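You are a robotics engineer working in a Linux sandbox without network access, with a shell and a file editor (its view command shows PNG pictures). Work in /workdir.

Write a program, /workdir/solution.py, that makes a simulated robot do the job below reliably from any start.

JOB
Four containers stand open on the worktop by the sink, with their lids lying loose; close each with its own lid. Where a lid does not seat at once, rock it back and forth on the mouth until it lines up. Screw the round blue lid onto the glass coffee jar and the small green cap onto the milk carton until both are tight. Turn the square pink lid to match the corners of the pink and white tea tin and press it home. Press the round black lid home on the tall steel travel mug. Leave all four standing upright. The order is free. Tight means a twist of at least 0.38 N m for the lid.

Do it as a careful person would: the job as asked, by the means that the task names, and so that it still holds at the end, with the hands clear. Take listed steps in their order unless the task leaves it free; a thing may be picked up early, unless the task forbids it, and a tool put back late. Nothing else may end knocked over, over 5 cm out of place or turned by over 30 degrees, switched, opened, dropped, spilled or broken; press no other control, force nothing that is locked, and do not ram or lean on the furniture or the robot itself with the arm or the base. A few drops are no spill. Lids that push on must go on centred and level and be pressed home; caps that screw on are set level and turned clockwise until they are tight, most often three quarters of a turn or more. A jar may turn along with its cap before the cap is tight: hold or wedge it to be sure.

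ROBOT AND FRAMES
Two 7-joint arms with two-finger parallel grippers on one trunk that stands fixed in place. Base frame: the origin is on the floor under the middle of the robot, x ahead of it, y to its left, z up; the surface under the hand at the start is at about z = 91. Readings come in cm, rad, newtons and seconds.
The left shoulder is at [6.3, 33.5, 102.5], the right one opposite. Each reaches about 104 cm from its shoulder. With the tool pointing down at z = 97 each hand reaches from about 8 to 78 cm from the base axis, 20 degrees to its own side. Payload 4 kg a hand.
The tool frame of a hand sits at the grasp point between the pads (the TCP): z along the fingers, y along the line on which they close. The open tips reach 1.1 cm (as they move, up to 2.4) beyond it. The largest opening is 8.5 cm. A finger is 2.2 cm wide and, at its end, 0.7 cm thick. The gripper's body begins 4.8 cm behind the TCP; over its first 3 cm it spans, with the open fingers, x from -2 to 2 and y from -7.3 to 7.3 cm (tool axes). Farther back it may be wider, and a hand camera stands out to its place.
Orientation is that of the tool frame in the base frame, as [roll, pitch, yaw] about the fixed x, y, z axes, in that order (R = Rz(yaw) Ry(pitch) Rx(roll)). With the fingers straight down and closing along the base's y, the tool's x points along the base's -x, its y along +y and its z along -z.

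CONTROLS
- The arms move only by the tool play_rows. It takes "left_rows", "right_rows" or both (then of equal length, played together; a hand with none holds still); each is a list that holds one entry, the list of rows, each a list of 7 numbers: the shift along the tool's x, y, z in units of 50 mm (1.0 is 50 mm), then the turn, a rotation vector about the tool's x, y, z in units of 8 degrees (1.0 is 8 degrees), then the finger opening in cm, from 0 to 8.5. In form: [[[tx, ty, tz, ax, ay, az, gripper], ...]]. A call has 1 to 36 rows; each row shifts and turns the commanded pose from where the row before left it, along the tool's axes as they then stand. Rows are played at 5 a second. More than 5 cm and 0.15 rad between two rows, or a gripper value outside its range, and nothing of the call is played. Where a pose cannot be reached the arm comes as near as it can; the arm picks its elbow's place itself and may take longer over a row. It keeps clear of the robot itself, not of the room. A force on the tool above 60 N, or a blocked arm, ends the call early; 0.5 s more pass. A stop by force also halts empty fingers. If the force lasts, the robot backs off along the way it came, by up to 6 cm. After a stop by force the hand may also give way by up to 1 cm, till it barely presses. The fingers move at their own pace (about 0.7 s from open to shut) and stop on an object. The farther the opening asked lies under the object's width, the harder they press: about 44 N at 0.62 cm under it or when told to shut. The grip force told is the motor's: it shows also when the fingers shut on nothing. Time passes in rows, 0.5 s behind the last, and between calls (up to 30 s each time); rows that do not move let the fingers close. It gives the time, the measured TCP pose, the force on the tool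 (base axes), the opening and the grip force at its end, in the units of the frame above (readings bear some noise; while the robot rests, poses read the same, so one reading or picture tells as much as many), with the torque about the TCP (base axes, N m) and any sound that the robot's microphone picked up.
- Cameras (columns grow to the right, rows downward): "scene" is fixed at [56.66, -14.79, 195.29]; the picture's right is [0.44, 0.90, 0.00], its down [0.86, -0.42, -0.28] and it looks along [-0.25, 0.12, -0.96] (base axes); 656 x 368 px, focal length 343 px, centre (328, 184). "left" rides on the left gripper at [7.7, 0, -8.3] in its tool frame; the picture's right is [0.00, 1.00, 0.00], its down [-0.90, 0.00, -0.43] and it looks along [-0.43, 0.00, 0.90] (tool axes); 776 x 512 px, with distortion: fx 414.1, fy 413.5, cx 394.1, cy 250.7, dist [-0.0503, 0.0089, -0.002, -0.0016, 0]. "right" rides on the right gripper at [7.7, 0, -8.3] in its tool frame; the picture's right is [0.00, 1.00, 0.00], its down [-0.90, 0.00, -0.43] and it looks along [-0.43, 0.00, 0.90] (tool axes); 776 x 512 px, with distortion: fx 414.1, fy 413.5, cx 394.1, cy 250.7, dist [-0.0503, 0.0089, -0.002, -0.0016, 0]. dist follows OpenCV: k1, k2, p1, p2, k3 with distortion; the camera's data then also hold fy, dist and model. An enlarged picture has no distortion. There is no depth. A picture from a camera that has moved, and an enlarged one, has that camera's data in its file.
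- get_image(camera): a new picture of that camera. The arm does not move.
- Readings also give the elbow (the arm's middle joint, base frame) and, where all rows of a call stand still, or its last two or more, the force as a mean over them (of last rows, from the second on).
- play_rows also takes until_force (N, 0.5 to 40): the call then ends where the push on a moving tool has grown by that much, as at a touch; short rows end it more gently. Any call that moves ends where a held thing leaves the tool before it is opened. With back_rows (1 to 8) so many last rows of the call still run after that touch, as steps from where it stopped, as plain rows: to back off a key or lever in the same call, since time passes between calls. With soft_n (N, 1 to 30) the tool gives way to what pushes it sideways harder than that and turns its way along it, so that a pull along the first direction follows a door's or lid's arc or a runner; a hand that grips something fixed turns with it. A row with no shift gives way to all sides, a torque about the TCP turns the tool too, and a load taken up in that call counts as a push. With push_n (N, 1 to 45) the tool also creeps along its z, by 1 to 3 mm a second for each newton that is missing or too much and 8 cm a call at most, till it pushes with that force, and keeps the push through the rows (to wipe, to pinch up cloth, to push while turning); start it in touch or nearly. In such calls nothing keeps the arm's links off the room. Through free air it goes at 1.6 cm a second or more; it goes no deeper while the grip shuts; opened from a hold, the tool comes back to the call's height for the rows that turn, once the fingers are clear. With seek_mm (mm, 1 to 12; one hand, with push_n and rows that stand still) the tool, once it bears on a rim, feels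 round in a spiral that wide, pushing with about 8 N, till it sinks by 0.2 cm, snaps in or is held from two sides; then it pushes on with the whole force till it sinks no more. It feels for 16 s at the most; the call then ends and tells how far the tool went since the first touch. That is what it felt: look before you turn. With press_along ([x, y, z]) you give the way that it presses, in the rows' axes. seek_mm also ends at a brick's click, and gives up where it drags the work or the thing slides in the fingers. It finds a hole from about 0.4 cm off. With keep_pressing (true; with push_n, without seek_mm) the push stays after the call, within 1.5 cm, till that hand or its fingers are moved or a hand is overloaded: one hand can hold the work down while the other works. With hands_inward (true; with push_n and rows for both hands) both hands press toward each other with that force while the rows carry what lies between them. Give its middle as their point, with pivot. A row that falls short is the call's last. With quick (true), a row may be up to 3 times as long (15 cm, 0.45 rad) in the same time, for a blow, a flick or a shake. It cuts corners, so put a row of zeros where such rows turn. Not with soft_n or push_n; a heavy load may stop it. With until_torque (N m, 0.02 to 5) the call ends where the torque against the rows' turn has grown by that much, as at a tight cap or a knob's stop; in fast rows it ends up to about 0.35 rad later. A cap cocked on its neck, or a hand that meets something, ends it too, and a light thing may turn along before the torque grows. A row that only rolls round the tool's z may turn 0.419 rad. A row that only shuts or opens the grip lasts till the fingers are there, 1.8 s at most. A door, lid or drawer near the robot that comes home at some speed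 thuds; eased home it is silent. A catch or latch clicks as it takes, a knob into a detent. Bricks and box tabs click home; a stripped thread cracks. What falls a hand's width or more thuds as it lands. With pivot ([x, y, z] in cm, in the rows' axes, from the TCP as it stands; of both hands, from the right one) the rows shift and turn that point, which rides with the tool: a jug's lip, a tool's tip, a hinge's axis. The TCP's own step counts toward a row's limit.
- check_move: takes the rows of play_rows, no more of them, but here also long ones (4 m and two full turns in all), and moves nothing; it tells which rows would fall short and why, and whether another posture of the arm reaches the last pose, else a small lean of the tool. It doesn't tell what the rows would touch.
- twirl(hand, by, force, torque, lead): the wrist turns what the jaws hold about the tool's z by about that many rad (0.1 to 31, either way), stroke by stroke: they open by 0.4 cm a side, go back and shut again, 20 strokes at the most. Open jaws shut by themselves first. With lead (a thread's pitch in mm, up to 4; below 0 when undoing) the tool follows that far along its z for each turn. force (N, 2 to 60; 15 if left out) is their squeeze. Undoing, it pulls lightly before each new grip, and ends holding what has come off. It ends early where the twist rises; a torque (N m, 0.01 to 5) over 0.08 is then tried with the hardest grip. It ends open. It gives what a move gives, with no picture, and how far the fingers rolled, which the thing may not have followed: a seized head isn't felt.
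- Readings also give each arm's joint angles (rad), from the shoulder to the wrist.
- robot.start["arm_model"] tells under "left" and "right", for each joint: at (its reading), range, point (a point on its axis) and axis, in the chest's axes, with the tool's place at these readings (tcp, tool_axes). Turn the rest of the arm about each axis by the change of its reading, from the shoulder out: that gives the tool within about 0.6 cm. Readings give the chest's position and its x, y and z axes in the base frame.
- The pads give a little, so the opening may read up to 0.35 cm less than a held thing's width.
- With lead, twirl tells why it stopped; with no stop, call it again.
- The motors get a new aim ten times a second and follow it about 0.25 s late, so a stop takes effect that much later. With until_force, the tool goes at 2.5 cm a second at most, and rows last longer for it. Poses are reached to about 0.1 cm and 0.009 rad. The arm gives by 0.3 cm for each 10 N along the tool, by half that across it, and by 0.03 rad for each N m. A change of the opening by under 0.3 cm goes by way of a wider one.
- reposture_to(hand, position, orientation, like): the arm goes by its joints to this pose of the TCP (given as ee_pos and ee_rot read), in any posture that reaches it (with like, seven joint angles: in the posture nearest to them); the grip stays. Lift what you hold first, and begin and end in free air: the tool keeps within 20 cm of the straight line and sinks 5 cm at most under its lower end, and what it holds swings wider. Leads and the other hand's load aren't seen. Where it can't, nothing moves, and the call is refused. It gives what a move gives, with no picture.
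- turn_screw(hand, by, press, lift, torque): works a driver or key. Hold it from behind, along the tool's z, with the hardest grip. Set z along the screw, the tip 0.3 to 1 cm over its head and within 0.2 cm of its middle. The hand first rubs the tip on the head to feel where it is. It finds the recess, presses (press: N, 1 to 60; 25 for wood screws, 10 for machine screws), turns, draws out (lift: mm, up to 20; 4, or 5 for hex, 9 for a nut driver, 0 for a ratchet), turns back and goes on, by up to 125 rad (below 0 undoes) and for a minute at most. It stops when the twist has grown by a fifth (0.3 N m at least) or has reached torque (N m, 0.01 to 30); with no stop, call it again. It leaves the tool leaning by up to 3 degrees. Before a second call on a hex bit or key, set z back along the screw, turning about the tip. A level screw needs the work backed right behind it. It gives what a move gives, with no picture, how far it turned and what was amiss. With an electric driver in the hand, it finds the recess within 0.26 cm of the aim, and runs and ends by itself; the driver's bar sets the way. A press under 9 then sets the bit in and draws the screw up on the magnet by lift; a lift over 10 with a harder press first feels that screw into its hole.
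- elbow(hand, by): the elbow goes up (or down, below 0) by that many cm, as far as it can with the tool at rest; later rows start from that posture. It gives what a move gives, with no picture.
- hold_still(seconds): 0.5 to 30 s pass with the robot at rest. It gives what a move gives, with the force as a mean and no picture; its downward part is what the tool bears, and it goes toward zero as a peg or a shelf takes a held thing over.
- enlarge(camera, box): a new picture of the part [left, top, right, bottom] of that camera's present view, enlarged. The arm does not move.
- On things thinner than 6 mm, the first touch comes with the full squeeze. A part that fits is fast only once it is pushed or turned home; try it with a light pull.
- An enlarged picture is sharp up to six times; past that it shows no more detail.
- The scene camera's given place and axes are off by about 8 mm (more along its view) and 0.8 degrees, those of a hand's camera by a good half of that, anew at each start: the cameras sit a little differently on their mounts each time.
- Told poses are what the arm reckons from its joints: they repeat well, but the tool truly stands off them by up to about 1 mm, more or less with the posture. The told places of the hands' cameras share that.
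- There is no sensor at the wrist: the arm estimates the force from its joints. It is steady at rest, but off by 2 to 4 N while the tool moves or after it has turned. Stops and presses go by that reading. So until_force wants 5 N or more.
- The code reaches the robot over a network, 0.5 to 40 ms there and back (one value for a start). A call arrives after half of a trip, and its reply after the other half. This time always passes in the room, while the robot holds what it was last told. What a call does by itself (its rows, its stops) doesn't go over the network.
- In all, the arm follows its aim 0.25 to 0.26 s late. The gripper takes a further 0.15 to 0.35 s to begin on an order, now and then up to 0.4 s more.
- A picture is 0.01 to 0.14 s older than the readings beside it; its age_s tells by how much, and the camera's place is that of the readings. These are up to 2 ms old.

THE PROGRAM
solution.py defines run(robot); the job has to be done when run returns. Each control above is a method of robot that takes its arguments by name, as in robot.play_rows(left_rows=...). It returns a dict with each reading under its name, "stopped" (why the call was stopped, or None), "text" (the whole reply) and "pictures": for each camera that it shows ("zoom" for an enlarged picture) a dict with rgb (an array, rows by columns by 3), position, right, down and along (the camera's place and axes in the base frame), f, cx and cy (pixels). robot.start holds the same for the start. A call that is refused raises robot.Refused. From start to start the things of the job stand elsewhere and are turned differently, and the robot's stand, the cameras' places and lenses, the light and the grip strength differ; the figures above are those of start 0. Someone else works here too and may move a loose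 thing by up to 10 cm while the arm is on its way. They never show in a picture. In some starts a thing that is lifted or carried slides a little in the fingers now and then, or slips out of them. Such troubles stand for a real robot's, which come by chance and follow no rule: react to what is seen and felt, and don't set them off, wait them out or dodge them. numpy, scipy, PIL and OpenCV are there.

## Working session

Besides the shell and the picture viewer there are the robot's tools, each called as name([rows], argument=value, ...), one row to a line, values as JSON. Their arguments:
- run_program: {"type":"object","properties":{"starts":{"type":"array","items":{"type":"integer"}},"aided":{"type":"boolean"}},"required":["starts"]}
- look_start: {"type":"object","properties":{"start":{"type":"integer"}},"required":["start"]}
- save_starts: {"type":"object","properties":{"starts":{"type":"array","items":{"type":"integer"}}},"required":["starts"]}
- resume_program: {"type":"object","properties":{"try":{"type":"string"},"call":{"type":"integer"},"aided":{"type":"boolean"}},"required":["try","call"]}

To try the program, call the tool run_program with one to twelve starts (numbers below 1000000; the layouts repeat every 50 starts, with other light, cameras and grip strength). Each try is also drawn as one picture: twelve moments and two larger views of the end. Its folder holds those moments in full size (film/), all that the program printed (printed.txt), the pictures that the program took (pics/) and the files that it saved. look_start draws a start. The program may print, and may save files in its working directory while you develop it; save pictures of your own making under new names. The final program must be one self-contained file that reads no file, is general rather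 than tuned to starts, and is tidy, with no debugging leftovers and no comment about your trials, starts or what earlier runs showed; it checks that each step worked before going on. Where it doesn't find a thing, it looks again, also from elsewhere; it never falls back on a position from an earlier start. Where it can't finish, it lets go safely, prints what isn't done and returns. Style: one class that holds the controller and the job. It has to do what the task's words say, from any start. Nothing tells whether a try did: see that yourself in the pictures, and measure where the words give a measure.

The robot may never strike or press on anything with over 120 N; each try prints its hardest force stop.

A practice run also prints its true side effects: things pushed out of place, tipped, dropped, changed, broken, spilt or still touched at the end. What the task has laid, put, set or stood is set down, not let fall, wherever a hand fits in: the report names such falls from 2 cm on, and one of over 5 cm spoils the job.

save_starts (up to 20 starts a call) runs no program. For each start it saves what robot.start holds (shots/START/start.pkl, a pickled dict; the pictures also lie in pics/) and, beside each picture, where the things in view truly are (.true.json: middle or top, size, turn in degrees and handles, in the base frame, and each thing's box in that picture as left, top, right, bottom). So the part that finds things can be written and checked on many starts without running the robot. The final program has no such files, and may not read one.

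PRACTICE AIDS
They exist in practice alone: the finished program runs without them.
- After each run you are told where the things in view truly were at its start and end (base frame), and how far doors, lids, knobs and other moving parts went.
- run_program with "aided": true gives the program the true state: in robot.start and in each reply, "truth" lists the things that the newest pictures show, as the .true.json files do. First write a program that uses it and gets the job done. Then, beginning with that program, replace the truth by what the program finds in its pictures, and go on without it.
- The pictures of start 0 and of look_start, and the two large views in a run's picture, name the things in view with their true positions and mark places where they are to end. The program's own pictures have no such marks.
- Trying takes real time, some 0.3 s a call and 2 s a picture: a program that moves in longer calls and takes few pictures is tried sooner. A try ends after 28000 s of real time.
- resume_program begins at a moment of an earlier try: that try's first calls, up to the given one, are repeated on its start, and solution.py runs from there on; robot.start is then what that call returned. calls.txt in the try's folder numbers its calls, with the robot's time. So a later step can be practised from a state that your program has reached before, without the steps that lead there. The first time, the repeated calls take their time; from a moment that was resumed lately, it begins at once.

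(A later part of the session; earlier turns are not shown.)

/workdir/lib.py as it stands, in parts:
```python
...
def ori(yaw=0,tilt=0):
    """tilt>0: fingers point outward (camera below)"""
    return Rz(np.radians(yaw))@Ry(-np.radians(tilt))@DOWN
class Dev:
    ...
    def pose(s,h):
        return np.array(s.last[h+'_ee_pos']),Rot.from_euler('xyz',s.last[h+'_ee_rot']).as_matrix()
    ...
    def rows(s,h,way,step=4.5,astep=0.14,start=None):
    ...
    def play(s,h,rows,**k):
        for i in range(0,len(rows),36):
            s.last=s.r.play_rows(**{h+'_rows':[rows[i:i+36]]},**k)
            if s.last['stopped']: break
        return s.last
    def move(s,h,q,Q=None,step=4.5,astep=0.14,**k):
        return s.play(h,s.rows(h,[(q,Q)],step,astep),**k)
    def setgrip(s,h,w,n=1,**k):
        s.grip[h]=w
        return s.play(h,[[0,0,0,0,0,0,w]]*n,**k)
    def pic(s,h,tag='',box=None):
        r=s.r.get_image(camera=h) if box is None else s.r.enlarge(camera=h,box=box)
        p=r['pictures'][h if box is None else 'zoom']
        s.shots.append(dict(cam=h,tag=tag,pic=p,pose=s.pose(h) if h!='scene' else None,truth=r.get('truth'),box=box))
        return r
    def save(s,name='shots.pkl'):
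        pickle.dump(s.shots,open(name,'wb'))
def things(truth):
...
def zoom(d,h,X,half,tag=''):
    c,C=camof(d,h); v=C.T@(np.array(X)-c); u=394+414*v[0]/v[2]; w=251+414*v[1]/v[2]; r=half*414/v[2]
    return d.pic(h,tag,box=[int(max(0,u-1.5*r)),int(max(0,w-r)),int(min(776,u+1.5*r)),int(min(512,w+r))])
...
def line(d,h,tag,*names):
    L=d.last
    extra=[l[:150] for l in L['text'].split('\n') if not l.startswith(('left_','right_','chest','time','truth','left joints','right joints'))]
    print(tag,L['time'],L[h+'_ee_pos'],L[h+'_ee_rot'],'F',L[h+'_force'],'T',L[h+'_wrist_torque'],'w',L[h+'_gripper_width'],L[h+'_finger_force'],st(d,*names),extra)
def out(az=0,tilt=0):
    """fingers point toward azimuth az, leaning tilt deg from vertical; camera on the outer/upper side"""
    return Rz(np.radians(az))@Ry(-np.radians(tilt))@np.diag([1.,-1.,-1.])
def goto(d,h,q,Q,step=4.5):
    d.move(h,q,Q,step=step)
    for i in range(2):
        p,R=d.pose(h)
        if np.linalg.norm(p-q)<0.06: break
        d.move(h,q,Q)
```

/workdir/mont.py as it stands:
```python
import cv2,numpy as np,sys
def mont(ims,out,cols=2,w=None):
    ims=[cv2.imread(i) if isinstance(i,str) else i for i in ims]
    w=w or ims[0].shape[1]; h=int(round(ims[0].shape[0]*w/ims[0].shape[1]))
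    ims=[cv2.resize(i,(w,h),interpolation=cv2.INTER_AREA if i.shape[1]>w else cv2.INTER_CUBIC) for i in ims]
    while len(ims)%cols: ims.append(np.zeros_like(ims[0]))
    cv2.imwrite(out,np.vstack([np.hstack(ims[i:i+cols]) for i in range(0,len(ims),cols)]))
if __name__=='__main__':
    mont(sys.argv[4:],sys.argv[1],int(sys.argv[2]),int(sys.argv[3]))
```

run_program(starts=[0], aided=true)

```text
start 0: the program ran to its end; ended at 79 s after 49 calls; force stops 0; side effects: coffee jar is still touched; picture: runs/005_start0/film.png
truly, at the start (base frame, cm): coffee jar middle [38.0, 4.4, 99.1], turned 65.0 degrees; tea tin middle [58.0, -27.3, 96.6], turned -4.0 degrees; long life milk carton middle [50.8, -14.5, 101.1], turned 93.0 degrees; travel mug middle [53.8, 5.3, 98.6], turned 71.0 degrees; lid middle [30.0, -28.0, 91.9], turned 90.0 degrees; lid middle [28.0, -14.0, 92.3], turned 90.0 degrees; lid middle [28.0, 16.0, 92.5], turned 90.0 degrees; lid middle [28.0, 0.0, 91.5], turned 90.0 degrees; washing-up liquid pump middle [66.7, -29.2, 109.4], slid to -0.0 (shut 0.0, open 1.3); lid middle [72.0, -9.2, 112.0], turned 90.0 degrees
truly, at the end (base frame, cm): coffee jar middle [38.8, 6.1, 99.4], turned 67.0 degrees; tea tin middle [58.0, -27.3, 96.6], turned -4.0 degrees; long life milk carton middle [50.8, -14.5, 101.1], turned 93.0 degrees; travel mug middle [53.8, 5.3, 98.6], turned 71.0 degrees; lid middle [28.0, 0.0, 91.5], turned 90.0 degrees; lid middle [28.0, 16.0, 92.5], turned 90.0 degrees; lid middle [27.8, -14.0, 92.3], turned -132.0 degrees; water bottle middle [72.0, -9.2, 101.6], turned 90.0 degrees; lid middle [30.0, -28.0, 91.9], turned 90.0 degrees; lid middle [72.0, -9.2, 112.0], turned 90.0 degrees; sponge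 middle [72.0, -20.2, 92.6]
truly, parts that move: washing-up liquid pump slides from 0 (shut) to 13 (open) mm: -0 at the start, -0 to -0 on the way, -0 at the end
.0, 93.6] jar:[38.5, 5.3, 99.2] y66.0 t1 z[91.0, 107.5] []
fine8 69.8 [44.88, 15.53, 102.29] [-3.14, 0.024, -1.787] F [-2.6, -9.4, 0.9] T [0.11, -0.54, 0.9] w 0.0 31.9 blue:[27.8, -14.0, 92.3] y-132.0 t0 z[91.0, 93.6] jar:[38.6, 5.4, 99.2] y66.0 t1 z[91.0, 107.4] []
      69.8 [38.57, 5.36, 97.11] [3.063, -1.37, -1.484] F [-1.8, 6.3, -1.4] T [-0.83, -0.06, 0.48] w 7.51 42.6 blue:[27.8, -14.0, 92.3] y-132.0 t0 z[91.0, 93.6] jar:[38.6, 5.4, 99.2] y66.0 t1 z[91.0, 107.4] []
fine9 71.1 [44.89, 15.48, 102.29] [-3.14, 0.024, -1.817] F [-3.5, -11.0, 0.9] T [0.27, -0.61, 0.95] w 0.0 32.4 blue:[27.8, -14.0, 92.3] y-132.0 t0 z[91.0, 93.6] jar:[38.6, 5.4, 99.2] y66.0 t1 z[91.0, 107.5] []
      71.1 [38.57, 5.39, 97.1] [3.051, -1.373, -1.473] F [-2.9, 6.1, -3.0] T [-1.12, -0.03, 0.68] w 7.51 42.8 blue:[27.8, -14.0, 92.3] y-132.0 t0 z[91.0, 93.6] jar:[38.6, 5.4, 99.2] y66.0 t1 z[91.0, 107.5] []
fine10 72.4 [44.91, 15.48, 102.26] [-3.138, 0.026, -1.842] F [-3.6, -11.8, 0.6] T [0.28, -0.63, 1.01] w 0.0 32.1 blue:[27.8, -14.0, 92.3] y-132.0 t0 z[91.0, 93.6] jar:[38.6, 5.5, 99.2] y66.0 t1 z[90.9, 107.5] []
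      72.4 [38.59, 5.44, 97.13] [3.039, -1.377, -1.462] F [-1.8, 8.2, -3.1] T [-1.33, 0.1, 0.51] w 7.51 42.4 blue:[27.8, -14.0, 92.3] y-132.0 t0 z[91.0, 93.6] jar:[38.6, 5.5, 99.2] y66.0 t1 z[90.9, 107.5] []
fine11 73.7 [44.9, 15.39, 102.29] [-3.138, 0.028, -1.868] F [-3.9, -11.4, 0.7] T [0.17, -0.63, 0.95] w 0.0 32.2 blue:[27.8, -14.0, 92.3] y-132.0 t0 z[91.0, 93.6] jar:[38.6, 5.5, 99.2] y66.0 t1 z[90.9, 107.5] []
      73.7 [38.6, 5.44, 97.13] [3.035, -1.377, -1.459] F [-2.1, 9.1, -2.9] T [-1.44, 0.11, 0.52] w 7.51 43.2 blue:[27.8, -14.0, 92.3] y-132.0 t0 z[91.0, 93.6] jar:[38.6, 5.5, 99.2] y66.0 t1 z[90.9, 107.5] []
open 76.9 [45.42, 14.54, 102.21] [-3.137, 0.047, -1.843] F [8.5, -8.4, -2.8] T [0.17, -0.08, 0.72] w 8.48 0.1 blue:[27.8, -14.0, 92.3] y-132.0 t0 z[91.0, 93.6] jar:[38.1, 5.2, 99.2] y67.0 t1 z[91.0, 107.4] []
      76.9 [38.14, 5.23, 97.13] [-3.103, -1.358, -1.574] F [-13.0, 4.4, -3.3] T [-0.61, -0.87, 1.69] w 7.51 42.6 blue:[27.8, -14.0, 92.3] y-132.0 t0 z[91.0, 93.6] jar:[38.1, 5.2, 99.2] y67.0 t1 z[91.0, 107.4] []
up 78.5 [46.3, 15.15, 102.73] [-3.108, -0.042, -1.836] F [3.1, 2.3, 2.7] T [-0.37, -0.06, 0.34] w 8.52 0.1 blue:[27.8, -14.0, 92.3] y-132.0 t0 z[91.0, 93.6] jar:[38.8, 6.1, 99.4] y67.0 t1 z[91.2, 107.6] ['stops so far: 1', 'stopped in row 2 (right hand): the arm was blocked (hand on the other arm); the commanded pose is now the measured one']
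```

```bash
cd /workdir && head -22 runs/005_start0/printed.txt | sed 's/jar:[^[]*\[[^]]*\][^]]*\]//' | cut -c1-330;  P=runs/005_start0/pics; python3 mont.py tmp/a.png 2 776 $(ls $P/*left.png | tail -3)
```

```text
l 3.4 [38.02, 30.04, 120.03] [-3.14, -0.52, -1.575] F [-5.1, -3.0, -4.4] T [0.12, -0.71, 0.35] w 8.52 0.0 blue:[28.0, -14.0, 92.3] y90.0 t0 z[91.0, 93.6]  []
[0.009, 0.065, 0.421, 1.435, -0.52, 1.838, 1.895]
r 7.7 [29.94, -21.98, 120.07] [3.14, 0.0, 0.523] F [-0.3, 1.7, 1.1] T [-0.54, -0.62, 0.46] w 8.52 0.0 blue:[28.0, -14.0, 92.3] y90.0 t0 z[91.0, 93.6]  []
[1.065, -0.14, 0.517, 1.475, 0.073, 1.789, -0.012]
l 9.4 [38.01, 23.89, 101.07] [-3.133, -1.316, -1.574] F [-4.1, -3.2, -4.0] T [-0.42, -0.15, 0.65] w 8.52 0.1 blue:[28.0, -14.0, 92.3] y90.0 t0 z[91.0, 93.6]  []
[-0.365, 0.62, 0.304, 2.08, -0.99, 1.719, 2.859] [28.8, 42.29, 136.6]
r 11.2 [28.02, -13.93, 98.97] [3.141, 0.002, -0.005] F [-0.3, 0.8, 2.3] T [-0.34, -0.57, 0.56] w 8.52 0.2 blue:[28.0, -14.0, 92.3] y90.0 t0 z[91.0, 93.6]  []
l 12.5 [28.02, 24.03, 101.02] [0.009, -1.392, 1.564] F [-5.7, -1.9, -3.5] T [-0.55, 0.14, 0.61] w 8.52 0.1 blue:[28.0, -14.0, 92.3] y90.0 t0 z[91.0, 93.6]  []
[-0.981, 0.986, -0.267, 2.295, -0.759, 1.508, 3.061] [25.01, 62.41, 125.81]
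r 15.0 [28.01, -13.97, 93.21] [-3.138, -0.002, 0.002] F [0.7, 1.1, 2.4] T [-0.35, -0.33, 0.53] w 8.52 0.1 blue:[28.0, -14.0, 92.3] y90.0 t0 z[91.0, 93.6]  []
grip 16.8 [28.1, -13.99, 93.16] [3.14, 0.0, -0.002] F [0.3, 1.4, 2.8] T [-0.34, -0.49, 0.56] w 6.57 43.5 blue:[28.0, -13.9, 92.3] y90.0 t0 z[91.0, 93.6]  []
r 17.7 [27.97, -13.96, 100.04] [3.141, -0.002, -0.002] F [1.3, 2.7, 0.5] T [-0.65, -0.44, 0.49] w 6.57 43.1 blue:[27.9, -13.9, 99.2] y90.0 t0 z[97.9, 100.5]  []
r 20.6 [27.97, -13.94, 100.01] [-3.138, 0.0, 1.569] F [0.1, 3.0, 2.4] T [-0.53, -0.45, 0.51] w 6.57 43.6 blue:[28.0, -14.0, 99.2] y-180.0 t0 z[97.8, 100.5]  []
l 26.6 [37.95, 4.35, 97.02] [3.131, -1.309, -1.564] F [-5.0, -3.4, -3.3] T [-0.38, -0.12, 0.59] w 8.52 0.1 blue:[28.0, -14.0, 99.1] y-180.0 t0 z[97.8, 100.5]  []
hold 28.6 [38.0, 4.37, 97.01] [3.127, -1.309, -1.553] F [-4.6, -3.6, -2.5] T [-0.18, -0.2, 0.7] w 7.57 43.3 blue:[28.0, -14.0, 99.1] y-180.0 t0 z[97.8, 100.5]  []
r 30.8 [27.93, -14.03, 108.82] [-3.141, 0.002, 2.526] F [-0.7, 0.7, 0.3] T [-0.06, -0.29, 0.34] w 0.0 32.1 blue:[27.8, -14.0, 92.3] y-132.0 t0 z[91.0, 93.6]  ['heard: thud', 'stopped in row 9 (right hand): the held thing left the tool; the commanded pose is now the measured one']
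r 32.3 [38.05, 4.44, 113.03] [-3.137, 0.002, 2.969] F [-1.6, 0.1, 1.7] T [0.06, -0.38, 0.09] w 0.0 32.1 blue:[27.8, -14.0, 92.3] y-132.0 t0 z[91.0, 93.6]  []
r 34.1 [38.04, 4.43, 110.48] [-3.138, 0.002, 2.967] F [0.2, 0.6, 1.7] T [-0.05, 0.03, 0.1] w 0.0 32.4 blue:[27.8, -14.0, 92.3] y-132.0 t0 z[91.0, 93.6]  []
r 37.8 [44.67, 16.29, 110.04] [3.138, 0.005, 2.967] F [-0.3, 2.2, 0.0] T [-0.36, -0.15, 0.28] w 0.0 31.7 blue:[27.8, -14.0, 92.3] y-132.0 t0 z[91.0, 93.6]  ['right hand out of reach, approached as far as the arm can: row 1 (row 1: joint 6 at its end (1 is at the shoulder); short by 3.7 cm and 0.0 rad)']
push 41.3 [44.62, 16.34, 107.27] [3.138, 0.005, 2.967] F [-1.0, 0.7, 2.0] T [-0.14, -0.33, 0.1] w 0.0 31.9 blue:[27.8, -14.0, 92.3] y-132.0 t0 z[91.0, 93.6]  []
turn0 43.8 [44.63, 16.38, 105.87] [3.135, -0.001, 2.269] F [0.8, 1.2, 2.7] T [-0.18, -0.1, 0.34] w 0.0 32.5 blue:[27.8, -14.0, 92.3] y-132.0 t0 z[91.0, 93.6]  []
      43.8 [38.0, 4.37, 97.02] [3.128, -1.309, -1.553] F [-5.0, -4.4, -2.7] T [-0.14, -0.23, 0.77] w 7.51 43.2 blue:[27.8, -14.0, 92.3] y-132.0 t0 z[91.0, 93.6]  []
```

View /workdir/tmp/a.png

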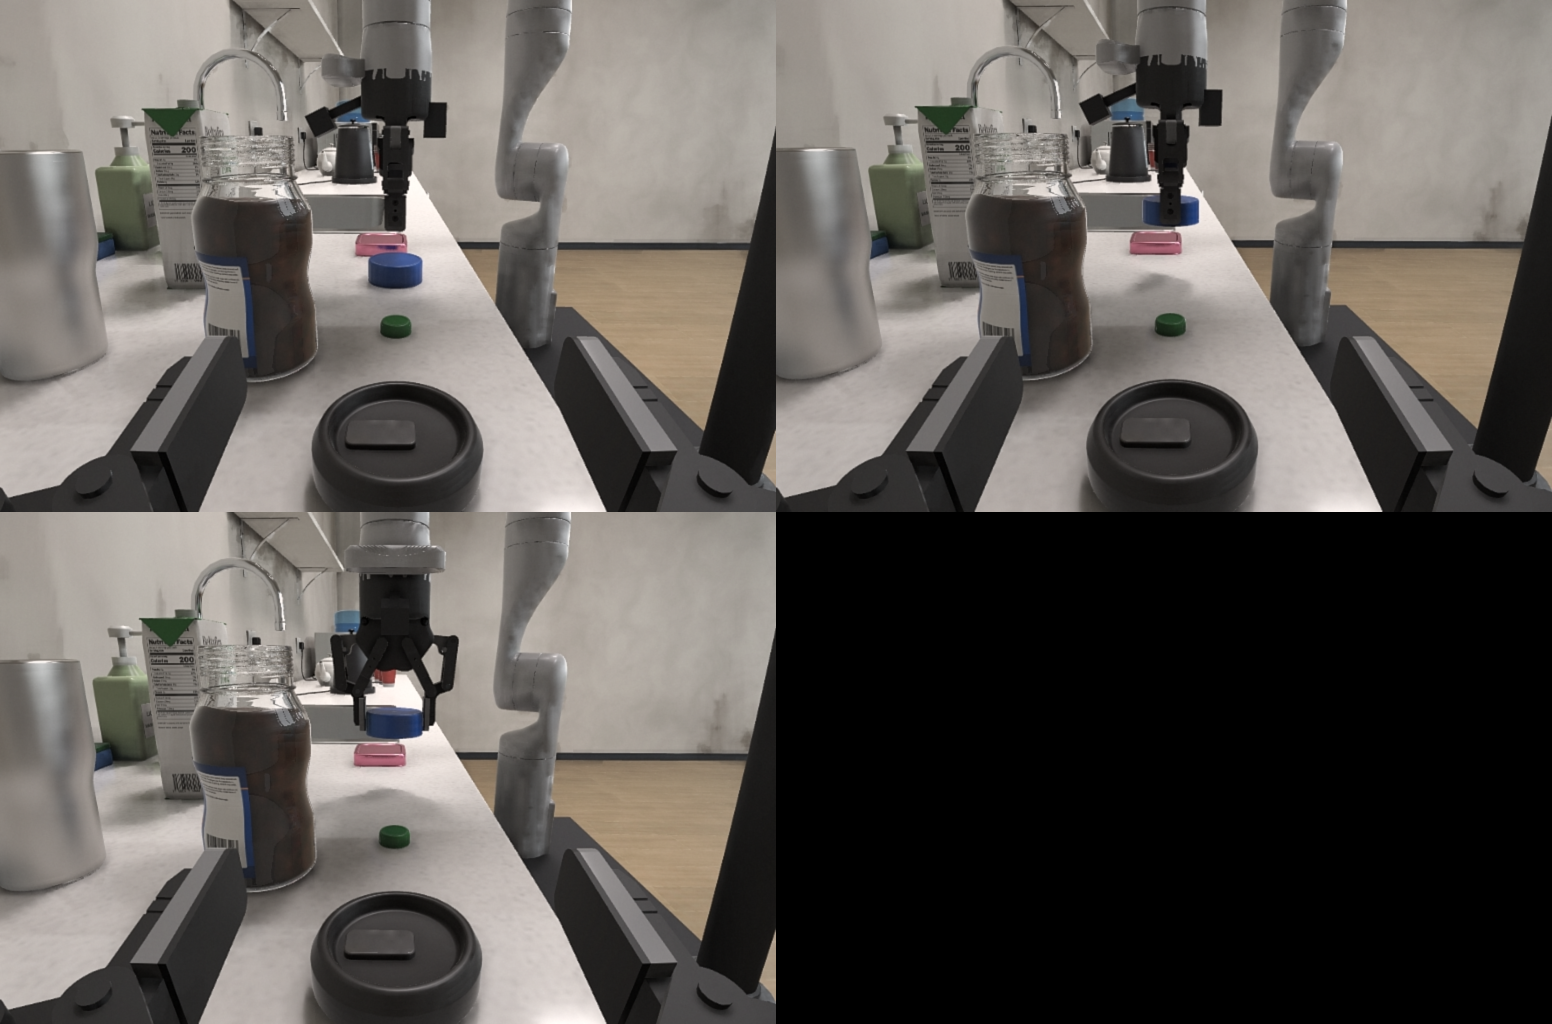

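```bash
cd /workdir && cat > vis.py <<'EOF'
import numpy as np,cv2,pickle
def KD(p):
    return np.array([[p['f'],0,p['cx']],[0,p.get('fy',p['f']),p['cy']],[0,0,1.]]),np.array(p.get('dist',np.zeros(5)),float)
def axes(p): return np.array([p['right'],p['down'],p['along']]).T
def ray(p,uv):
    K,D=KD(p); n=cv2.undistortPoints(np.array(uv,float).reshape(-1,1,2),K,D).reshape(-1,2)
    return np.c_[n,np.ones(len(n))]@axes(p).T
def hit(p,uv,ax,val):
    r=ray(p,uv); o=np.array(p['position']); return o+r*((val-o[ax])/r[:,ax])[:,None]
def proj(p,X):
    K,D=KD(p); v=(np.reshape(X,(-1,3))-p['position'])@axes(p)
    return cv2.projectPoints(v,np.zeros(3),np.zeros(3),K,D)[0].reshape(*np.shape(X)[:-1],2)
def ortho(p,o,eu,ev,ur,vr,s=20,grid=1):
    u=np.arange(ur[0],ur[1],1/s); v=np.arange(vr[1],vr[0],-1/s)
    X=np.array(o)+u[None,:,None]*np.array(eu)+v[:,None,None]*np.array(ev)
    m=proj(p,X).astype(np.float32)
    im=cv2.remap(p['rgb'][...,::-1].copy(),m[...,0],m[...,1],cv2.INTER_CUBIC)
    im=(255*(im/255.)**0.6).astype(np.uint8)
    for a in np.arange(np.ceil(ur[0]/grid)*grid,ur[1],grid):
        for b in np.arange(np.ceil(vr[0]/grid)*grid,vr[1],grid):
            cv2.circle(im,(int(round((a-ur[0])*s)),int(round((vr[1]-b)*s))),2 if (a%(5*grid)==0 and b%(5*grid)==0) else 1,(0,0,255) if (a==0 or b==0) else (0,255,255) if (a%(5*grid)==0 or b%(5*grid)==0) else (0,255,0),-1)
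    return im
EOF
python3 -c "
from vis import *
S=pickle.load(open('runs/005_start0/shots.pkl','rb'))
a=ortho(S[1]['pic'],[27.97,-13.96,100.04],[1,0,0],[0,0,1],(-12,12),(-4,24),25)
b=ortho(S[2]['pic'],[27.97,-13.96,100.04],[1,0,0],[0,0,1],(-12,12),(-4,24),25)
cv2.imwrite('tmp/a.png',np.hstack([a,b]))
"
```

```text
(no output)
```

View /workdir/tmp/a.png

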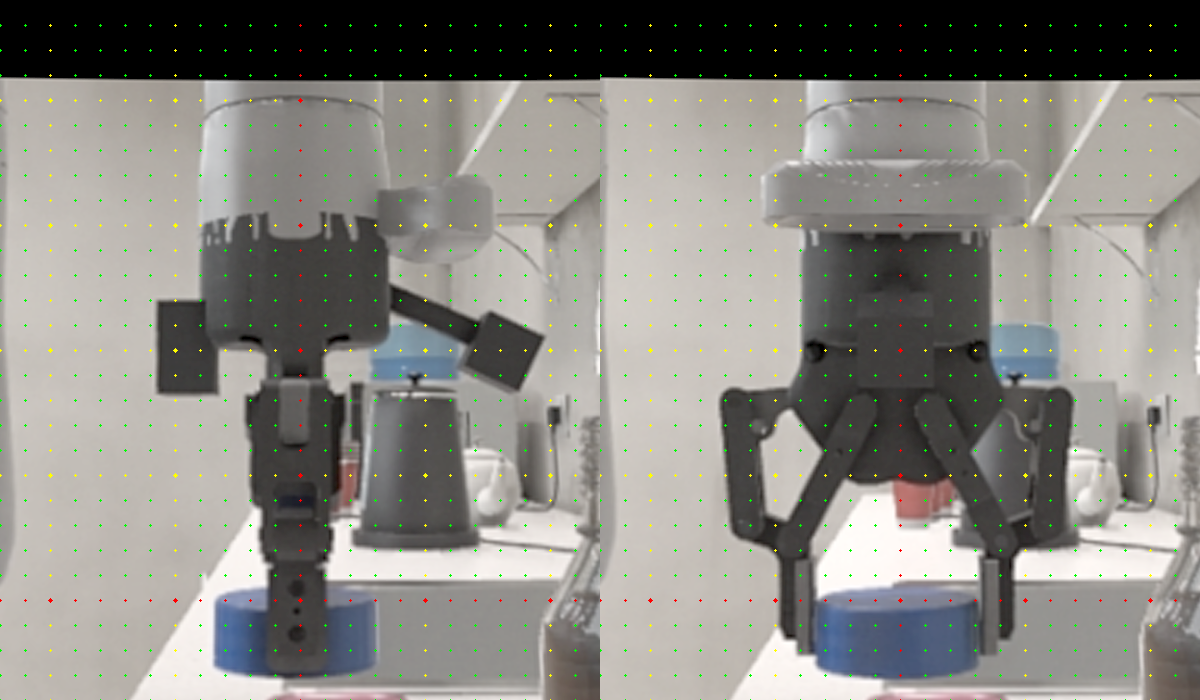

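```bash
cd /workdir && python3 - <<'EOF'
s=open('lib.py').read()
s=s.replace("            if s.last['stopped']: break\n","            if s.last['stopped'] and ('left the tool' in s.last['stopped'] or 'blocked' in s.last['stopped']): raise SystemExit(s.last['stopped'])\n            if s.last['stopped']: break\n")
open('lib.py','w').write(s)
EOF
cat > solution.py <<'EOF'
import sys,os
sys.path.insert(0,'/workdir')
from lib import *
def run(robot):
    d=Dev(robot)
    T=things(robot.start['truth'])
    h='right'; g='left'
    L=lambda t,h='right': line(d,h,t,'blue','jar')
    G=lambda: print('      hold',d.last['left_ee_rot'],d.last['left_force'],d.last['left_wrist_torque'])
    J=np.array(T['jar']['centre']); c=np.array(T['blue']['centre'])
    d.play(g,d.rows(g,[([35,30,120],ori(80)),([38,30,120],out(-70,30))]))
    d.play(h,d.rows(h,[([30,-22,120],ori(-80)),([30,-22,120],out(30,0))]))
    H=out(-75,75)
    d.move(g,np.r_[J[:2],98]-12*H[:,2],H); L('l',g); print(d.last['left_joint angles'],d.last['left_elbow'])
    goto(d,g,[J[0],J[1],98],H,step=1.5); L('l',g)
    d.setgrip(g,0,2); L('hold',g)
    Q=out(170,0)
    d.move(h,[c[0],c[1],99],Q); L('r')
    goto(d,h,[c[0],c[1],93.15],Q,step=2); L('r')
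    d.setgrip(h,0,2); L('grip')
    d.move(h,[c[0],c[1],112],Q); L('r')
    d.move(h,[J[0],J[1],112],Q); L('r')
    goto(d,h,[J[0],J[1],110.5],Q,step=1); L('r')
    T=things(d.last['truth']); e=np.array(T['jar']['centre'])-T['blue']['centre']; e[2]=-0.4
    goto(d,h,d.pose(h)[0]+e,Q); L('r')
    d.play(h,[[0,0,0,0,0,0,0]]*15,push_n=8); L('push')
    for i in range(8):
        d.play(h,[[0,0,0.0007,0,0,0.5,0]]*10,until_torque=0.45); L('turn%d'%i); G()
        if d.last['stopped']: break
    for i in range(16):
        d.play(h,[[0,0,0,0,0,0.1,0]]*2+[[0,0,0,0,0,0,0]]*2); L('fine%d'%i); G()
    d.setgrip(h,8.5,2); L('open'); G()
    d.move(h,d.pose(h)[0]+[0,0,6]); L('up')
    print('\n'*3000)
EOF
```

```text
(no output)
```

run_program(starts=[50], aided=true)

```text
start 50: the program ran to its end; ended at 78 s after 44 calls; force stops 0; side effects: coffee jar is still touched; picture: runs/006_start50/film.png
truly, at the start (base frame, cm): coffee jar middle [38.0, 4.4, 99.1], turned 65.0 degrees; tea tin middle [58.0, -27.3, 96.6], turned -4.0 degrees; long life milk carton middle [50.8, -14.5, 101.1], turned 93.0 degrees; travel mug middle [53.8, 5.3, 98.6], turned 71.0 degrees; lid middle [28.0, -14.0, 92.3], turned 90.0 degrees; lid middle [30.0, -28.0, 91.9], turned 90.0 degrees; lid middle [28.0, 16.0, 92.5], turned 90.0 degrees; lid middle [28.0, 0.0, 91.5], turned 90.0 degrees; washing-up liquid pump middle [66.7, -29.2, 109.4], slid to -0.0 (shut 0.0, open 1.3); lid middle [72.0, -9.2, 112.0], turned 90.0 degrees; water bottle middle [72.0, -9.2, 101.6], turned 90.0 degrees; washing-up liquid middle [67.8, -29.2, 98.6], turned 90.0 degrees
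truly, at the end (base frame, cm): coffee jar middle [37.9, 4.3, 99.3], turned 53.0 degrees; tea tin middle [58.0, -27.3, 96.6], turned -4.0 degrees; long life milk carton middle [50.8, -14.5, 101.1], turned 93.0 degrees; travel mug middle [53.8, 5.3, 98.6], turned 71.0 degrees; lid middle [37.9, 4.3, 106.5], turned 168.0 degrees; lid middle [28.0, 0.0, 91.5], turned 90.0 degrees; lid middle [28.0, 16.0, 92.5], turned 90.0 degrees; lid middle [30.0, -28.0, 91.9], turned 90.0 degrees; lid middle [72.0, -9.2, 112.0], turned 90.0 degrees; water bottle middle [72.0, -9.2, 101.6], turned 90.0 degrees; sponge middle [72.0, -20.2, 92.6]; washing-up liquid pump middle [66.7, -29.2, 109.4], slid to -0.0 (shut 0.0, open 1.3)
truly, parts that move: washing-up liquid pump slides from 0 (shut) to 13 (open) mm: -0 at the start, -0 to -0 on the way, -0 at the end
```

```bash
cd /workdir && grep . runs/006_start50/printed.txt | cut -c1-300
```

```text
l 10.3 [34.98, 15.7, 101.12] [3.129, -1.307, -1.294] F [2.2, 1.4, 2.3] T [0.14, 0.34, -0.97] w 8.53 0.0 blue:[28.0, -14.0, 92.3] y90.0 t0 z[91.0, 93.6] jar:[38.0, 4.4, 99.1] y65.0 t0 z[91.0, 107.3] []
[-0.253, 0.469, 0.328, 2.519, -1.279, 1.496, 3.009] [24.41, 38.3, 139.89]
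l 14.6 [38.1, 4.41, 97.96] [-3.134, -1.304, -1.32] F [2.2, 0.1, 2.0] T [0.23, 0.37, -0.89] w 8.53 0.0 blue:[28.0, -14.0, 92.3] y90.0 t0 z[91.0, 93.6] jar:[38.0, 4.4, 99.1] y65.0 t0 z[91.0, 107.3] []
hold 16.8 [38.06, 4.41, 97.96] [-3.133, -1.304, -1.323] F [2.8, -0.4, 2.0] T [0.19, 0.36, -0.84] w 7.51 37.9 blue:[28.0, -14.0, 92.3] y90.0 t0 z[91.0, 93.6] jar:[38.0, 4.4, 99.1] y65.0 t0 z[91.0, 107.3] []
r 20.9 [27.95, -14.03, 98.99] [-3.138, -0.002, 2.965] F [0.3, 0.0, 0.3] T [0.2, 0.14, 0.04] w 8.53 0.1 blue:[28.0, -14.0, 92.3] y90.0 t0 z[91.0, 93.6] jar:[38.0, 4.4, 99.1] y65.0 t0 z[91.0, 107.3] []
r 23.5 [27.94, -13.95, 93.09] [-3.142, -0.002, 2.962] F [-0.7, -0.7, 1.1] T [0.2, 0.17, 0.0] w 8.53 0.2 blue:[28.0, -14.0, 92.3] y90.0 t0 z[91.0, 93.6] jar:[38.0, 4.4, 99.1] y65.0 t0 z[91.0, 107.3] []
grip 25.6 [27.94, -13.96, 93.11] [-3.142, -0.002, 2.962] F [-0.4, -0.1, 0.5] T [0.21, 0.06, 0.0] w 6.47 37.3 blue:[28.0, -14.0, 92.3] y90.0 t0 z[91.0, 93.6] jar:[38.0, 4.4, 99.1] y65.0 t0 z[91.0, 107.3] []
r 27.1 [28.01, -14.07, 112.08] [3.14, -0.001, 2.971] F [0.1, 0.2, -0.4] T [0.2, 0.06, -0.19] w 6.47 37.7 blue:[28.1, -14.1, 111.3] y91.0 t0 z[110.0, 112.6] jar:[38.0, 4.4, 99.2] y65.0 t0 z[91.0, 107.3] []
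r 28.8 [37.93, 4.44, 111.86] [3.141, 0.0, 2.964] F [0.0, -0.6, 0.6] T [-0.02, 0.2, -0.14] w 6.47 38.0 blue:[38.0, 4.4, 111.0] y90.0 t0 z[109.7, 112.3] jar:[38.0, 4.4, 99.1] y65.0 t0 z[91.0, 107.3] []
r 31.2 [37.99, 4.32, 110.46] [-3.142, 0.0, 2.962] F [1.0, 0.5, 1.1] T [0.01, 0.15, 0.07] w 6.47 37.6 blue:[38.1, 4.3, 109.6] y90.0 t0 z[108.3, 110.9] jar:[38.0, 4.4, 99.1] y65.0 t0 z[91.0, 107.3] []
r 31.9 [37.93, 4.44, 110.03] [-3.142, 0.0, 2.962] F [0.7, 0.9, 1.8] T [0.05, 0.1, -0.1] w 6.47 37.3 blue:[38.0, 4.4, 109.2] y90.0 t0 z[107.9, 110.5] jar:[38.0, 4.4, 99.1] y65.0 t0 z[91.0, 107.3] []
push 35.5 [37.95, 4.43, 107.49] [3.14, 0.0, 2.962] F [-0.7, 0.1, 7.1] T [-0.05, 0.13, 0.01] w 6.47 38.0 blue:[38.0, 4.4, 106.6] y90.0 t0 z[105.3, 108.0] jar:[38.0, 4.4, 99.1] y65.0 t0 z[91.0, 107.3] []
turn0 38.1 [38.0, 4.49, 107.46] [3.14, -0.002, 2.273] F [-0.9, -0.9, 7.0] T [0.4, -0.07, 0.12] w 6.45 37.9 blue:[38.0, 4.3, 106.6] y51.0 t0 z[105.3, 107.9] jar:[38.0, 4.4, 99.2] y65.0 t0 z[91.0, 107.3] []
      hold [-3.126, -1.304, -1.33] [2.5, 0.1, 2.9] [0.32, 0.21, -1.03]
turn1 40.6 [38.08, 4.52, 107.42] [3.14, -0.002, 1.574] F [3.0, 1.9, 6.2] T [0.06, 0.26, -0.27] w 6.45 37.4 blue:[38.0, 4.3, 106.6] y11.0 t0 z[105.3, 107.9] jar:[38.0, 4.3, 99.2] y65.0 t0 z[91.0, 107.3] []
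      hold [-3.117, -1.306, -1.339] [0.8, -0.2, 1.9] [0.3, 0.32, -0.94]
turn2 43.2 [38.12, 4.45, 107.38] [-3.142, -0.007, 0.874] F [5.4, 1.8, 4.3] T [0.3, 0.31, -0.01] w 6.45 37.2 blue:[37.9, 4.3, 106.5] y-29.0 t0 z[105.2, 107.9] jar:[38.0, 4.3, 99.2] y65.0 t0 z[91.0, 107.4] []
      hold [-3.108, -1.306, -1.349] [-0.4, -1.1, 2.5] [0.34, 0.02, -1.06]
turn3 46.5 [38.16, 4.42, 107.33] [-3.138, -0.005, 0.18] F [3.3, 1.3, 4.1] T [-0.12, -0.19, 0.25] w 6.45 37.5 blue:[37.9, 4.4, 106.5] y-69.0 t0 z[105.2, 107.8] jar:[38.0, 4.4, 99.2] y65.0 t0 z[91.0, 107.3] []
      hold [-3.114, -1.306, -1.342] [-2.0, 0.3, 1.9] [0.18, -0.03, -0.89]
turn4 49.1 [38.14, 4.36, 107.3] [-3.135, -0.007, -0.52] F [3.9, -1.0, 4.8] T [0.46, 0.03, 0.06] w 6.45 37.2 blue:[37.9, 4.4, 106.5] y-109.0 t1 z[105.1, 107.8] jar:[37.9, 4.4, 99.2] y65.0 t1 z[91.0, 107.4] []
      hold [-3.119, -1.305, -1.339] [-1.9, 0.2, 0.9] [0.06, 0.02, -0.94]
turn5 51.6 [38.1, 4.32, 107.26] [-3.131, -0.005, -1.224] F [2.6, 0.5, 2.6] T [-0.15, -0.19, -0.02] w 6.45 36.7 blue:[38.0, 4.5, 106.4] y-149.0 t1 z[105.1, 107.7] jar:[38.0, 4.4, 99.2] y65.0 t1 z[91.0, 107.4] []
      hold [-3.131, -1.304, -1.325] [-1.4, 1.2, 0.4] [-0.08, 0.3, -0.92]
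turn6 53.6 [38.08, 4.38, 107.21] [-3.131, 0.0, -1.63] F [1.9, 1.4, 1.2] T [0.1, 0.11, -0.16] w 6.45 36.9 blue:[38.0, 4.5, 106.4] y-172.0 t0 z[105.0, 107.7] jar:[38.0, 4.5, 99.2] y62.0 t0 z[91.0, 107.3] ['stopped in row 7 (right hand): the torque grew by the amount asked; the commanded pose is now th
      hold [-3.109, -1.306, -1.347] [1.4, 0.3, 0.9] [0.17, 0.14, -0.55]
fine0 55.0 [38.06, 4.39, 107.22] [-3.133, -0.003, -1.644] F [2.0, 0.6, -0.9] T [0.07, 0.13, -0.15] w 6.45 37.4 blue:[38.0, 4.5, 106.4] y-173.0 t1 z[105.0, 107.7] jar:[37.9, 4.5, 99.2] y61.0 t1 z[91.0, 107.4] []
      hold [-3.127, -1.306, -1.34] [3.0, 0.9, 1.0] [0.1, 0.06, -1.0]
fine1 56.3 [38.03, 4.38, 107.23] [-3.133, -0.005, -1.663] F [1.8, 0.2, 0.2] T [0.0, 0.18, 0.37] w 6.45 38.0 blue:[38.0, 4.5, 106.4] y-174.0 t1 z[105.0, 107.7] jar:[37.9, 4.5, 99.2] y60.0 t1 z[91.0, 107.4] []
      hold [-3.133, -1.305, -1.352] [2.4, 1.0, 2.3] [0.28, 0.32, -1.4]
fine2 57.6 [38.01, 4.38, 107.22] [-3.131, -0.003, -1.7] F [3.7, -0.2, -0.2] T [0.18, 0.37, 0.46] w 6.47 37.6 blue:[38.0, 4.5, 106.4] y-176.0 t1 z[105.0, 107.7] jar:[37.9, 4.5, 99.2] y60.0 t1 z[91.0, 107.4] []
      hold [-3.129, -1.304, -1.358] [1.7, 1.4, 1.4] [0.23, 0.06, -1.44]
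fine3 59.0 [38.0, 4.37, 107.21] [-3.128, -0.004, -1.729] F [3.7, -0.1, 0.1] T [0.02, 0.68, 0.52] w 6.47 37.3 blue:[38.0, 4.5, 106.4] y-178.0 t1 z[105.0, 107.7] jar:[37.9, 4.5, 99.2] y60.0 t1 z[91.0, 107.4] []
      hold [-3.126, -1.306, -1.363] [1.4, 1.1, 1.5] [0.15, -0.09, -1.5]
fine4 60.3 [37.99, 4.37, 107.21] [-3.128, -0.002, -1.761] F [0.8, 0.0, -0.7] T [-0.08, 0.33, 0.59] w 6.47 37.8 blue:[38.0, 4.5, 106.4] y-180.0 t1 z[105.0, 107.7] jar:[37.9, 4.5, 99.2] y60.0 t1 z[91.0, 107.4] []
      hold [-3.122, -1.306, -1.367] [2.5, 0.9, 0.7] [0.2, 0.03, -1.57]
fine5 61.6 [37.99, 4.37, 107.21] [-3.127, -0.002, -1.789] F [1.8, 0.6, 1.4] T [0.06, 0.41, 0.71] w 6.47 37.7 blue:[38.0, 4.5, 106.4] y179.0 t0 z[105.0, 107.7] jar:[37.9, 4.5, 99.2] y60.0 t0 z[91.0, 107.4] []
      hold [-3.121, -1.305, -1.37] [2.1, 1.8, 1.3] [0.29, -0.06, -1.57]
fine6 63.0 [37.99, 4.36, 107.2] [-3.127, -0.002, -1.815] F [1.0, 0.7, 1.9] T [-0.12, 0.29, 0.73] w 6.47 37.4 blue:[38.0, 4.5, 106.4] y177.0 t0 z[105.0, 107.7] jar:[37.9, 4.5, 99.2] y60.0 t0 z[91.0, 107.4] []
      hold [-3.119, -1.306, -1.37] [2.2, 2.4, 0.8] [0.12, 0.08, -1.49]
fine7 64.3 [37.99, 4.37, 107.2] [-3.126, -0.002, -1.843] F [1.3, 0.7, 0.1] T [-0.13, 0.1, 0.54] w 6.47 37.5 blue:[38.0, 4.5, 106.4] y176.0 t0 z[105.0, 107.7] jar:[37.9, 4.5, 99.2] y60.0 t0 z[91.0, 107.4] []
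      hold [-3.123, -1.306, -1.368] [2.3, 1.7, 0.5] [-0.04, -0.04, -1.6]
fine8 65.7 [38.0, 4.36, 107.2] [-3.129, -0.002, -1.869] F [0.4, -0.5, 0.8] T [0.04, 0.17, 0.69] w 6.47 37.6 blue:[38.0, 4.5, 106.4] y174.0 t1 z[105.0, 107.7] jar:[37.9, 4.5, 99.2] y60.0 t1 z[91.0, 107.4] []
      hold [-3.126, -1.304, -1.365] [3.5, 1.8, 1.6] [0.15, 0.41, -1.75]
fine9 67.0 [37.98, 4.4, 107.2] [-3.129, -0.002, -1.892] F [0.6, -0.3, 0.2] T [0.12, -0.08, 1.04] w 6.47 37.6 blue:[38.0, 4.5, 106.4] y173.0 t1 z[105.0, 107.7] jar:[37.9, 4.5, 99.2] y58.0 t1 z[91.0, 107.4] []
      hold [-3.124, -1.305, -1.377] [3.1, 1.9, 1.7] [0.14, 0.28, -1.78]
fine10 68.3 [37.98, 4.37, 107.2] [-3.133, -0.003, -1.923] F [-0.1, -1.1, 0.1] T [0.19, 0.03, 0.93] w 6.47 37.7 blue:[38.0, 4.5, 106.4] y171.0 t1 z[105.0, 107.7] jar:[37.9, 4.5, 99.2] y57.0 t1 z[91.0, 107.4] []
      hold [-3.126, -1.306, -1.373] [4.2, 2.0, 0.7] [-0.05, 0.27, -1.83]
fine11 69.7 [37.98, 4.34, 107.2] [-3.134, -0.005, -1.948] F [-1.0, 0.2, 0.0] T [0.08, 0.26, 1.2] w 6.47 37.4 blue:[38.0, 4.5, 106.4] y170.0 t1 z[105.0, 107.7] jar:[37.9, 4.5, 99.2] y55.0 t1 z[91.0, 107.4] []
      hold [-3.141, -1.304, -1.365] [3.9, 2.1, 1.4] [0.08, 0.44, -2.08]
fine12 71.0 [37.98, 4.34, 107.19] [-3.133, -0.009, -1.967] F [-1.7, -1.3, -0.8] T [-0.04, 0.11, 1.28] w 6.47 37.6 blue:[38.0, 4.5, 106.4] y169.0 t1 z[105.0, 107.7] jar:[37.9, 4.5, 99.2] y55.0 t1 z[91.0, 107.4] []
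      hold [3.136, -1.302, -1.363] [4.7, 3.2, 1.2] [0.12, 0.47, -2.3]
fine13 72.4 [37.97, 4.36, 107.19] [-3.131, -0.009, -1.988] F [-3.0, -2.5, -0.8] T [0.0, 0.04, 1.77] w 6.47 36.6 blue:[38.0, 4.5, 106.4] y168.0 t1 z[105.0, 107.7] jar:[37.9, 4.5, 99.2] y54.0 t1 z[91.0, 107.4] []
      hold [3.136, -1.302, -1.37] [5.8, 4.1, 1.1] [0.08, 0.45, -2.61]
fine14 73.7 [37.98, 4.3, 107.19] [-3.129, -0.007, -2.021] F [-2.1, -1.4, -0.2] T [-0.17, -0.02, 1.47] w 6.47 37.6 blue:[38.0, 4.4, 106.4] y167.0 t1 z[105.0, 107.7] jar:[37.9, 4.5, 99.2] y52.0 t0 z[91.0, 107.4] []
      hold [3.138, -1.302, -1.368] [5.2, 3.0, 1.5] [0.28, 0.38, -2.33]
fine15 75.0 [37.97, 4.29, 107.19] [-3.129, -0.005, -2.047] F [-0.5, -1.6, -0.6] T [-0.3, 0.24, 1.5] w 6.47 37.2 blue:[37.9, 4.4, 106.4] y165.0 t1 z[105.0, 107.7] jar:[37.9, 4.5, 99.2] y51.0 t1 z[91.0, 107.4] []
      hold [3.135, -1.302, -1.365] [5.5, 3.9, 1.4] [0.12, 0.45, -2.42]
open 77.4 [37.94, 4.24, 107.23] [-3.126, -0.01, -2.035] F [1.4, 1.2, 0.0] T [0.23, 0.04, 0.04] w 8.53 0.1 blue:[37.9, 4.3, 106.5] y168.0 t0 z[105.2, 107.8] jar:[37.9, 4.3, 99.3] y53.0 t0 z[91.1, 107.5] []
      hold [-3.126, -1.305, -1.344] [2.0, 0.6, 2.0] [0.17, 0.19, -0.83]
up 78.3 [38.03, 4.28, 113.25] [-3.133, 0.001, -2.066] F [1.6, 0.7, -0.8] T [0.19, 0.16, -0.14] w 8.53 0.1 blue:[37.9, 4.3, 106.5] y168.0 t0 z[105.2, 107.8] jar:[37.9, 4.3, 99.3] y53.0 t0 z[91.1, 107.5] []
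```

```bash
cd /workdir && cat > solution.py <<'EOF'
import sys,os
sys.path.insert(0,'/workdir')
from lib import *
def run(robot):
  try:
    d=Dev(robot)
    T=things(robot.start['truth'])
    h='right'; g='left'
    d.play(g,d.rows(g,[([35,30,120],ori(80)),([38,30,120],out(-70,30))]))
    d.play(h,d.rows(h,[([30,-22,120],ori(-80)),([30,-22,120],out(30,0))]))
    d.move(g,[38,14,112],out(-70,85))
    for lid,con,zg,az0,az1,top in [('green','carton',93.6,170,170,111.3),('pink','tin',92.5,90,86,102.3)]:
        L=lambda t,h='right': line(d,h,t,lid,con)
        J=np.array(T[con]['centre']); c=np.array(T[lid]['centre'])
        Q=out(az0,0)
        d.grip[h]=4.5 if lid=='green' else 8.5
        d.move(h,[c[0],c[1],118],Q)
        goto(d,h,[c[0],c[1],95.5],Q); L('r')
        goto(d,h,[c[0],c[1],zg],Q,step=0.5); L('r')
        d.setgrip(h,0,2); L('grip')
        d.move(h,[c[0],c[1],117],Q); L('r')
        Q=out(az1,0)
        d.move(h,[J[0],J[1],117],Q); L('r')
        d.pic(h)
        goto(d,h,[J[0],J[1],top+zg-91+0.8],Q,step=1); L('r')
        zoom(d,g,[J[0],J[1],top],3.5)
        TT=things(d.last['truth']); e=np.array(TT[con]['centre'])-TT[lid]['centre']; e[2]=-0.4
        goto(d,h,d.pose(h)[0]+e,Q); L('r')
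        d.play(h,[[0,0,0,0,0,0,0]]*15,push_n=6); L('push')
        zoom(d,g,[J[0],J[1],top],3.5)
        if lid=='green':
            for i in range(16):
                d.play(h,[[0,0,0.0006,0,0,0.5,0]]*5+[[0]*7]*2); L('turn%d'%i)
        else:
            for f in (10,15,20,25,30,35,40):
                d.play(h,[[0,0,0,0,0,0,0]]*8,push_n=f); L('push%d'%f)
        zoom(d,g,[J[0],J[1],top],3.5)
        d.setgrip(h,8.5,2); L('open')
        d.move(h,np.r_[d.pose(h)[0][:2],118]); L('up')
    d.save()
  finally: print('\n'*3000)
EOF
cat > last.sh <<'EOF'
#!/bin/bash
# prints the newest run's log
cd /workdir; D=$(ls -d runs/* | tail -1); echo $D; grep . $D/printed.txt | cut -c1-${1:-280}
EOF
chmod +x last.sh
```

```text
(no output)
```

run_program(starts=[50], aided=true)

```text
start 50: the program ran to its end; ended at 106 s after 70 calls; force stops 0; side effects: milk was pushed out of place; picture: runs/007_start50/film.png
truly, at the start (base frame, cm): coffee jar middle [38.0, 4.4, 99.1], turned 65.0 degrees; tea tin middle [58.0, -27.3, 96.6], turned -4.0 degrees; long life milk carton middle [50.8, -14.5, 101.1], turned 93.0 degrees; travel mug middle [53.8, 5.3, 98.6], turned 71.0 degrees; lid middle [28.0, -14.0, 92.3], turned 90.0 degrees; lid middle [30.0, -28.0, 91.9], turned 90.0 degrees; lid middle [28.0, 16.0, 92.5], turned 90.0 degrees; lid middle [28.0, 0.0, 91.5], turned 90.0 degrees; washing-up liquid pump middle [66.7, -29.2, 109.4], slid to -0.0 (shut 0.0, open 1.3); lid middle [72.0, -9.2, 112.0], turned 90.0 degrees; water bottle middle [72.0, -9.2, 101.6], turned 90.0 degrees; washing-up liquid middle [67.8, -29.2, 98.6], turned 90.0 degrees
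truly, at the end (base frame, cm): coffee jar middle [38.1, 4.4, 99.1], turned 66.0 degrees; tea tin middle [58.0, -27.3, 96.6], turned -4.0 degrees; long life milk carton middle [50.7, -14.3, 101.1], turned 23.0 degrees; travel mug middle [53.8, 5.3, 98.6], turned 71.0 degrees; lid middle [30.9, -28.7, 91.9], turned 91.0 degrees; lid middle [28.0, -14.0, 92.3], turned 90.0 degrees; lid middle [28.0, 16.0, 92.5], turned 90.0 degrees; lid middle [50.7, -14.3, 111.1], turned 132.0 degrees; washing-up liquid middle [67.8, -29.2, 98.6], turned 90.0 degrees; washing-up liquid pump middle [66.7, -29.2, 109.4], slid to -0.0 (shut 0.0, open 1.3); lid middle [72.0, -9.2, 112.0], turned 90.0 degrees; sponge middle [72.0, -20.2, 92.6]; water bottle middle [72.0, -9.2, 101.6], turned 90.0 degrees
truly, parts that move: washing-up liquid pump slides from 0 (shut) to 13 (open) mm: -0 at the start, -0 to -0 on the way, -0 at the end
```

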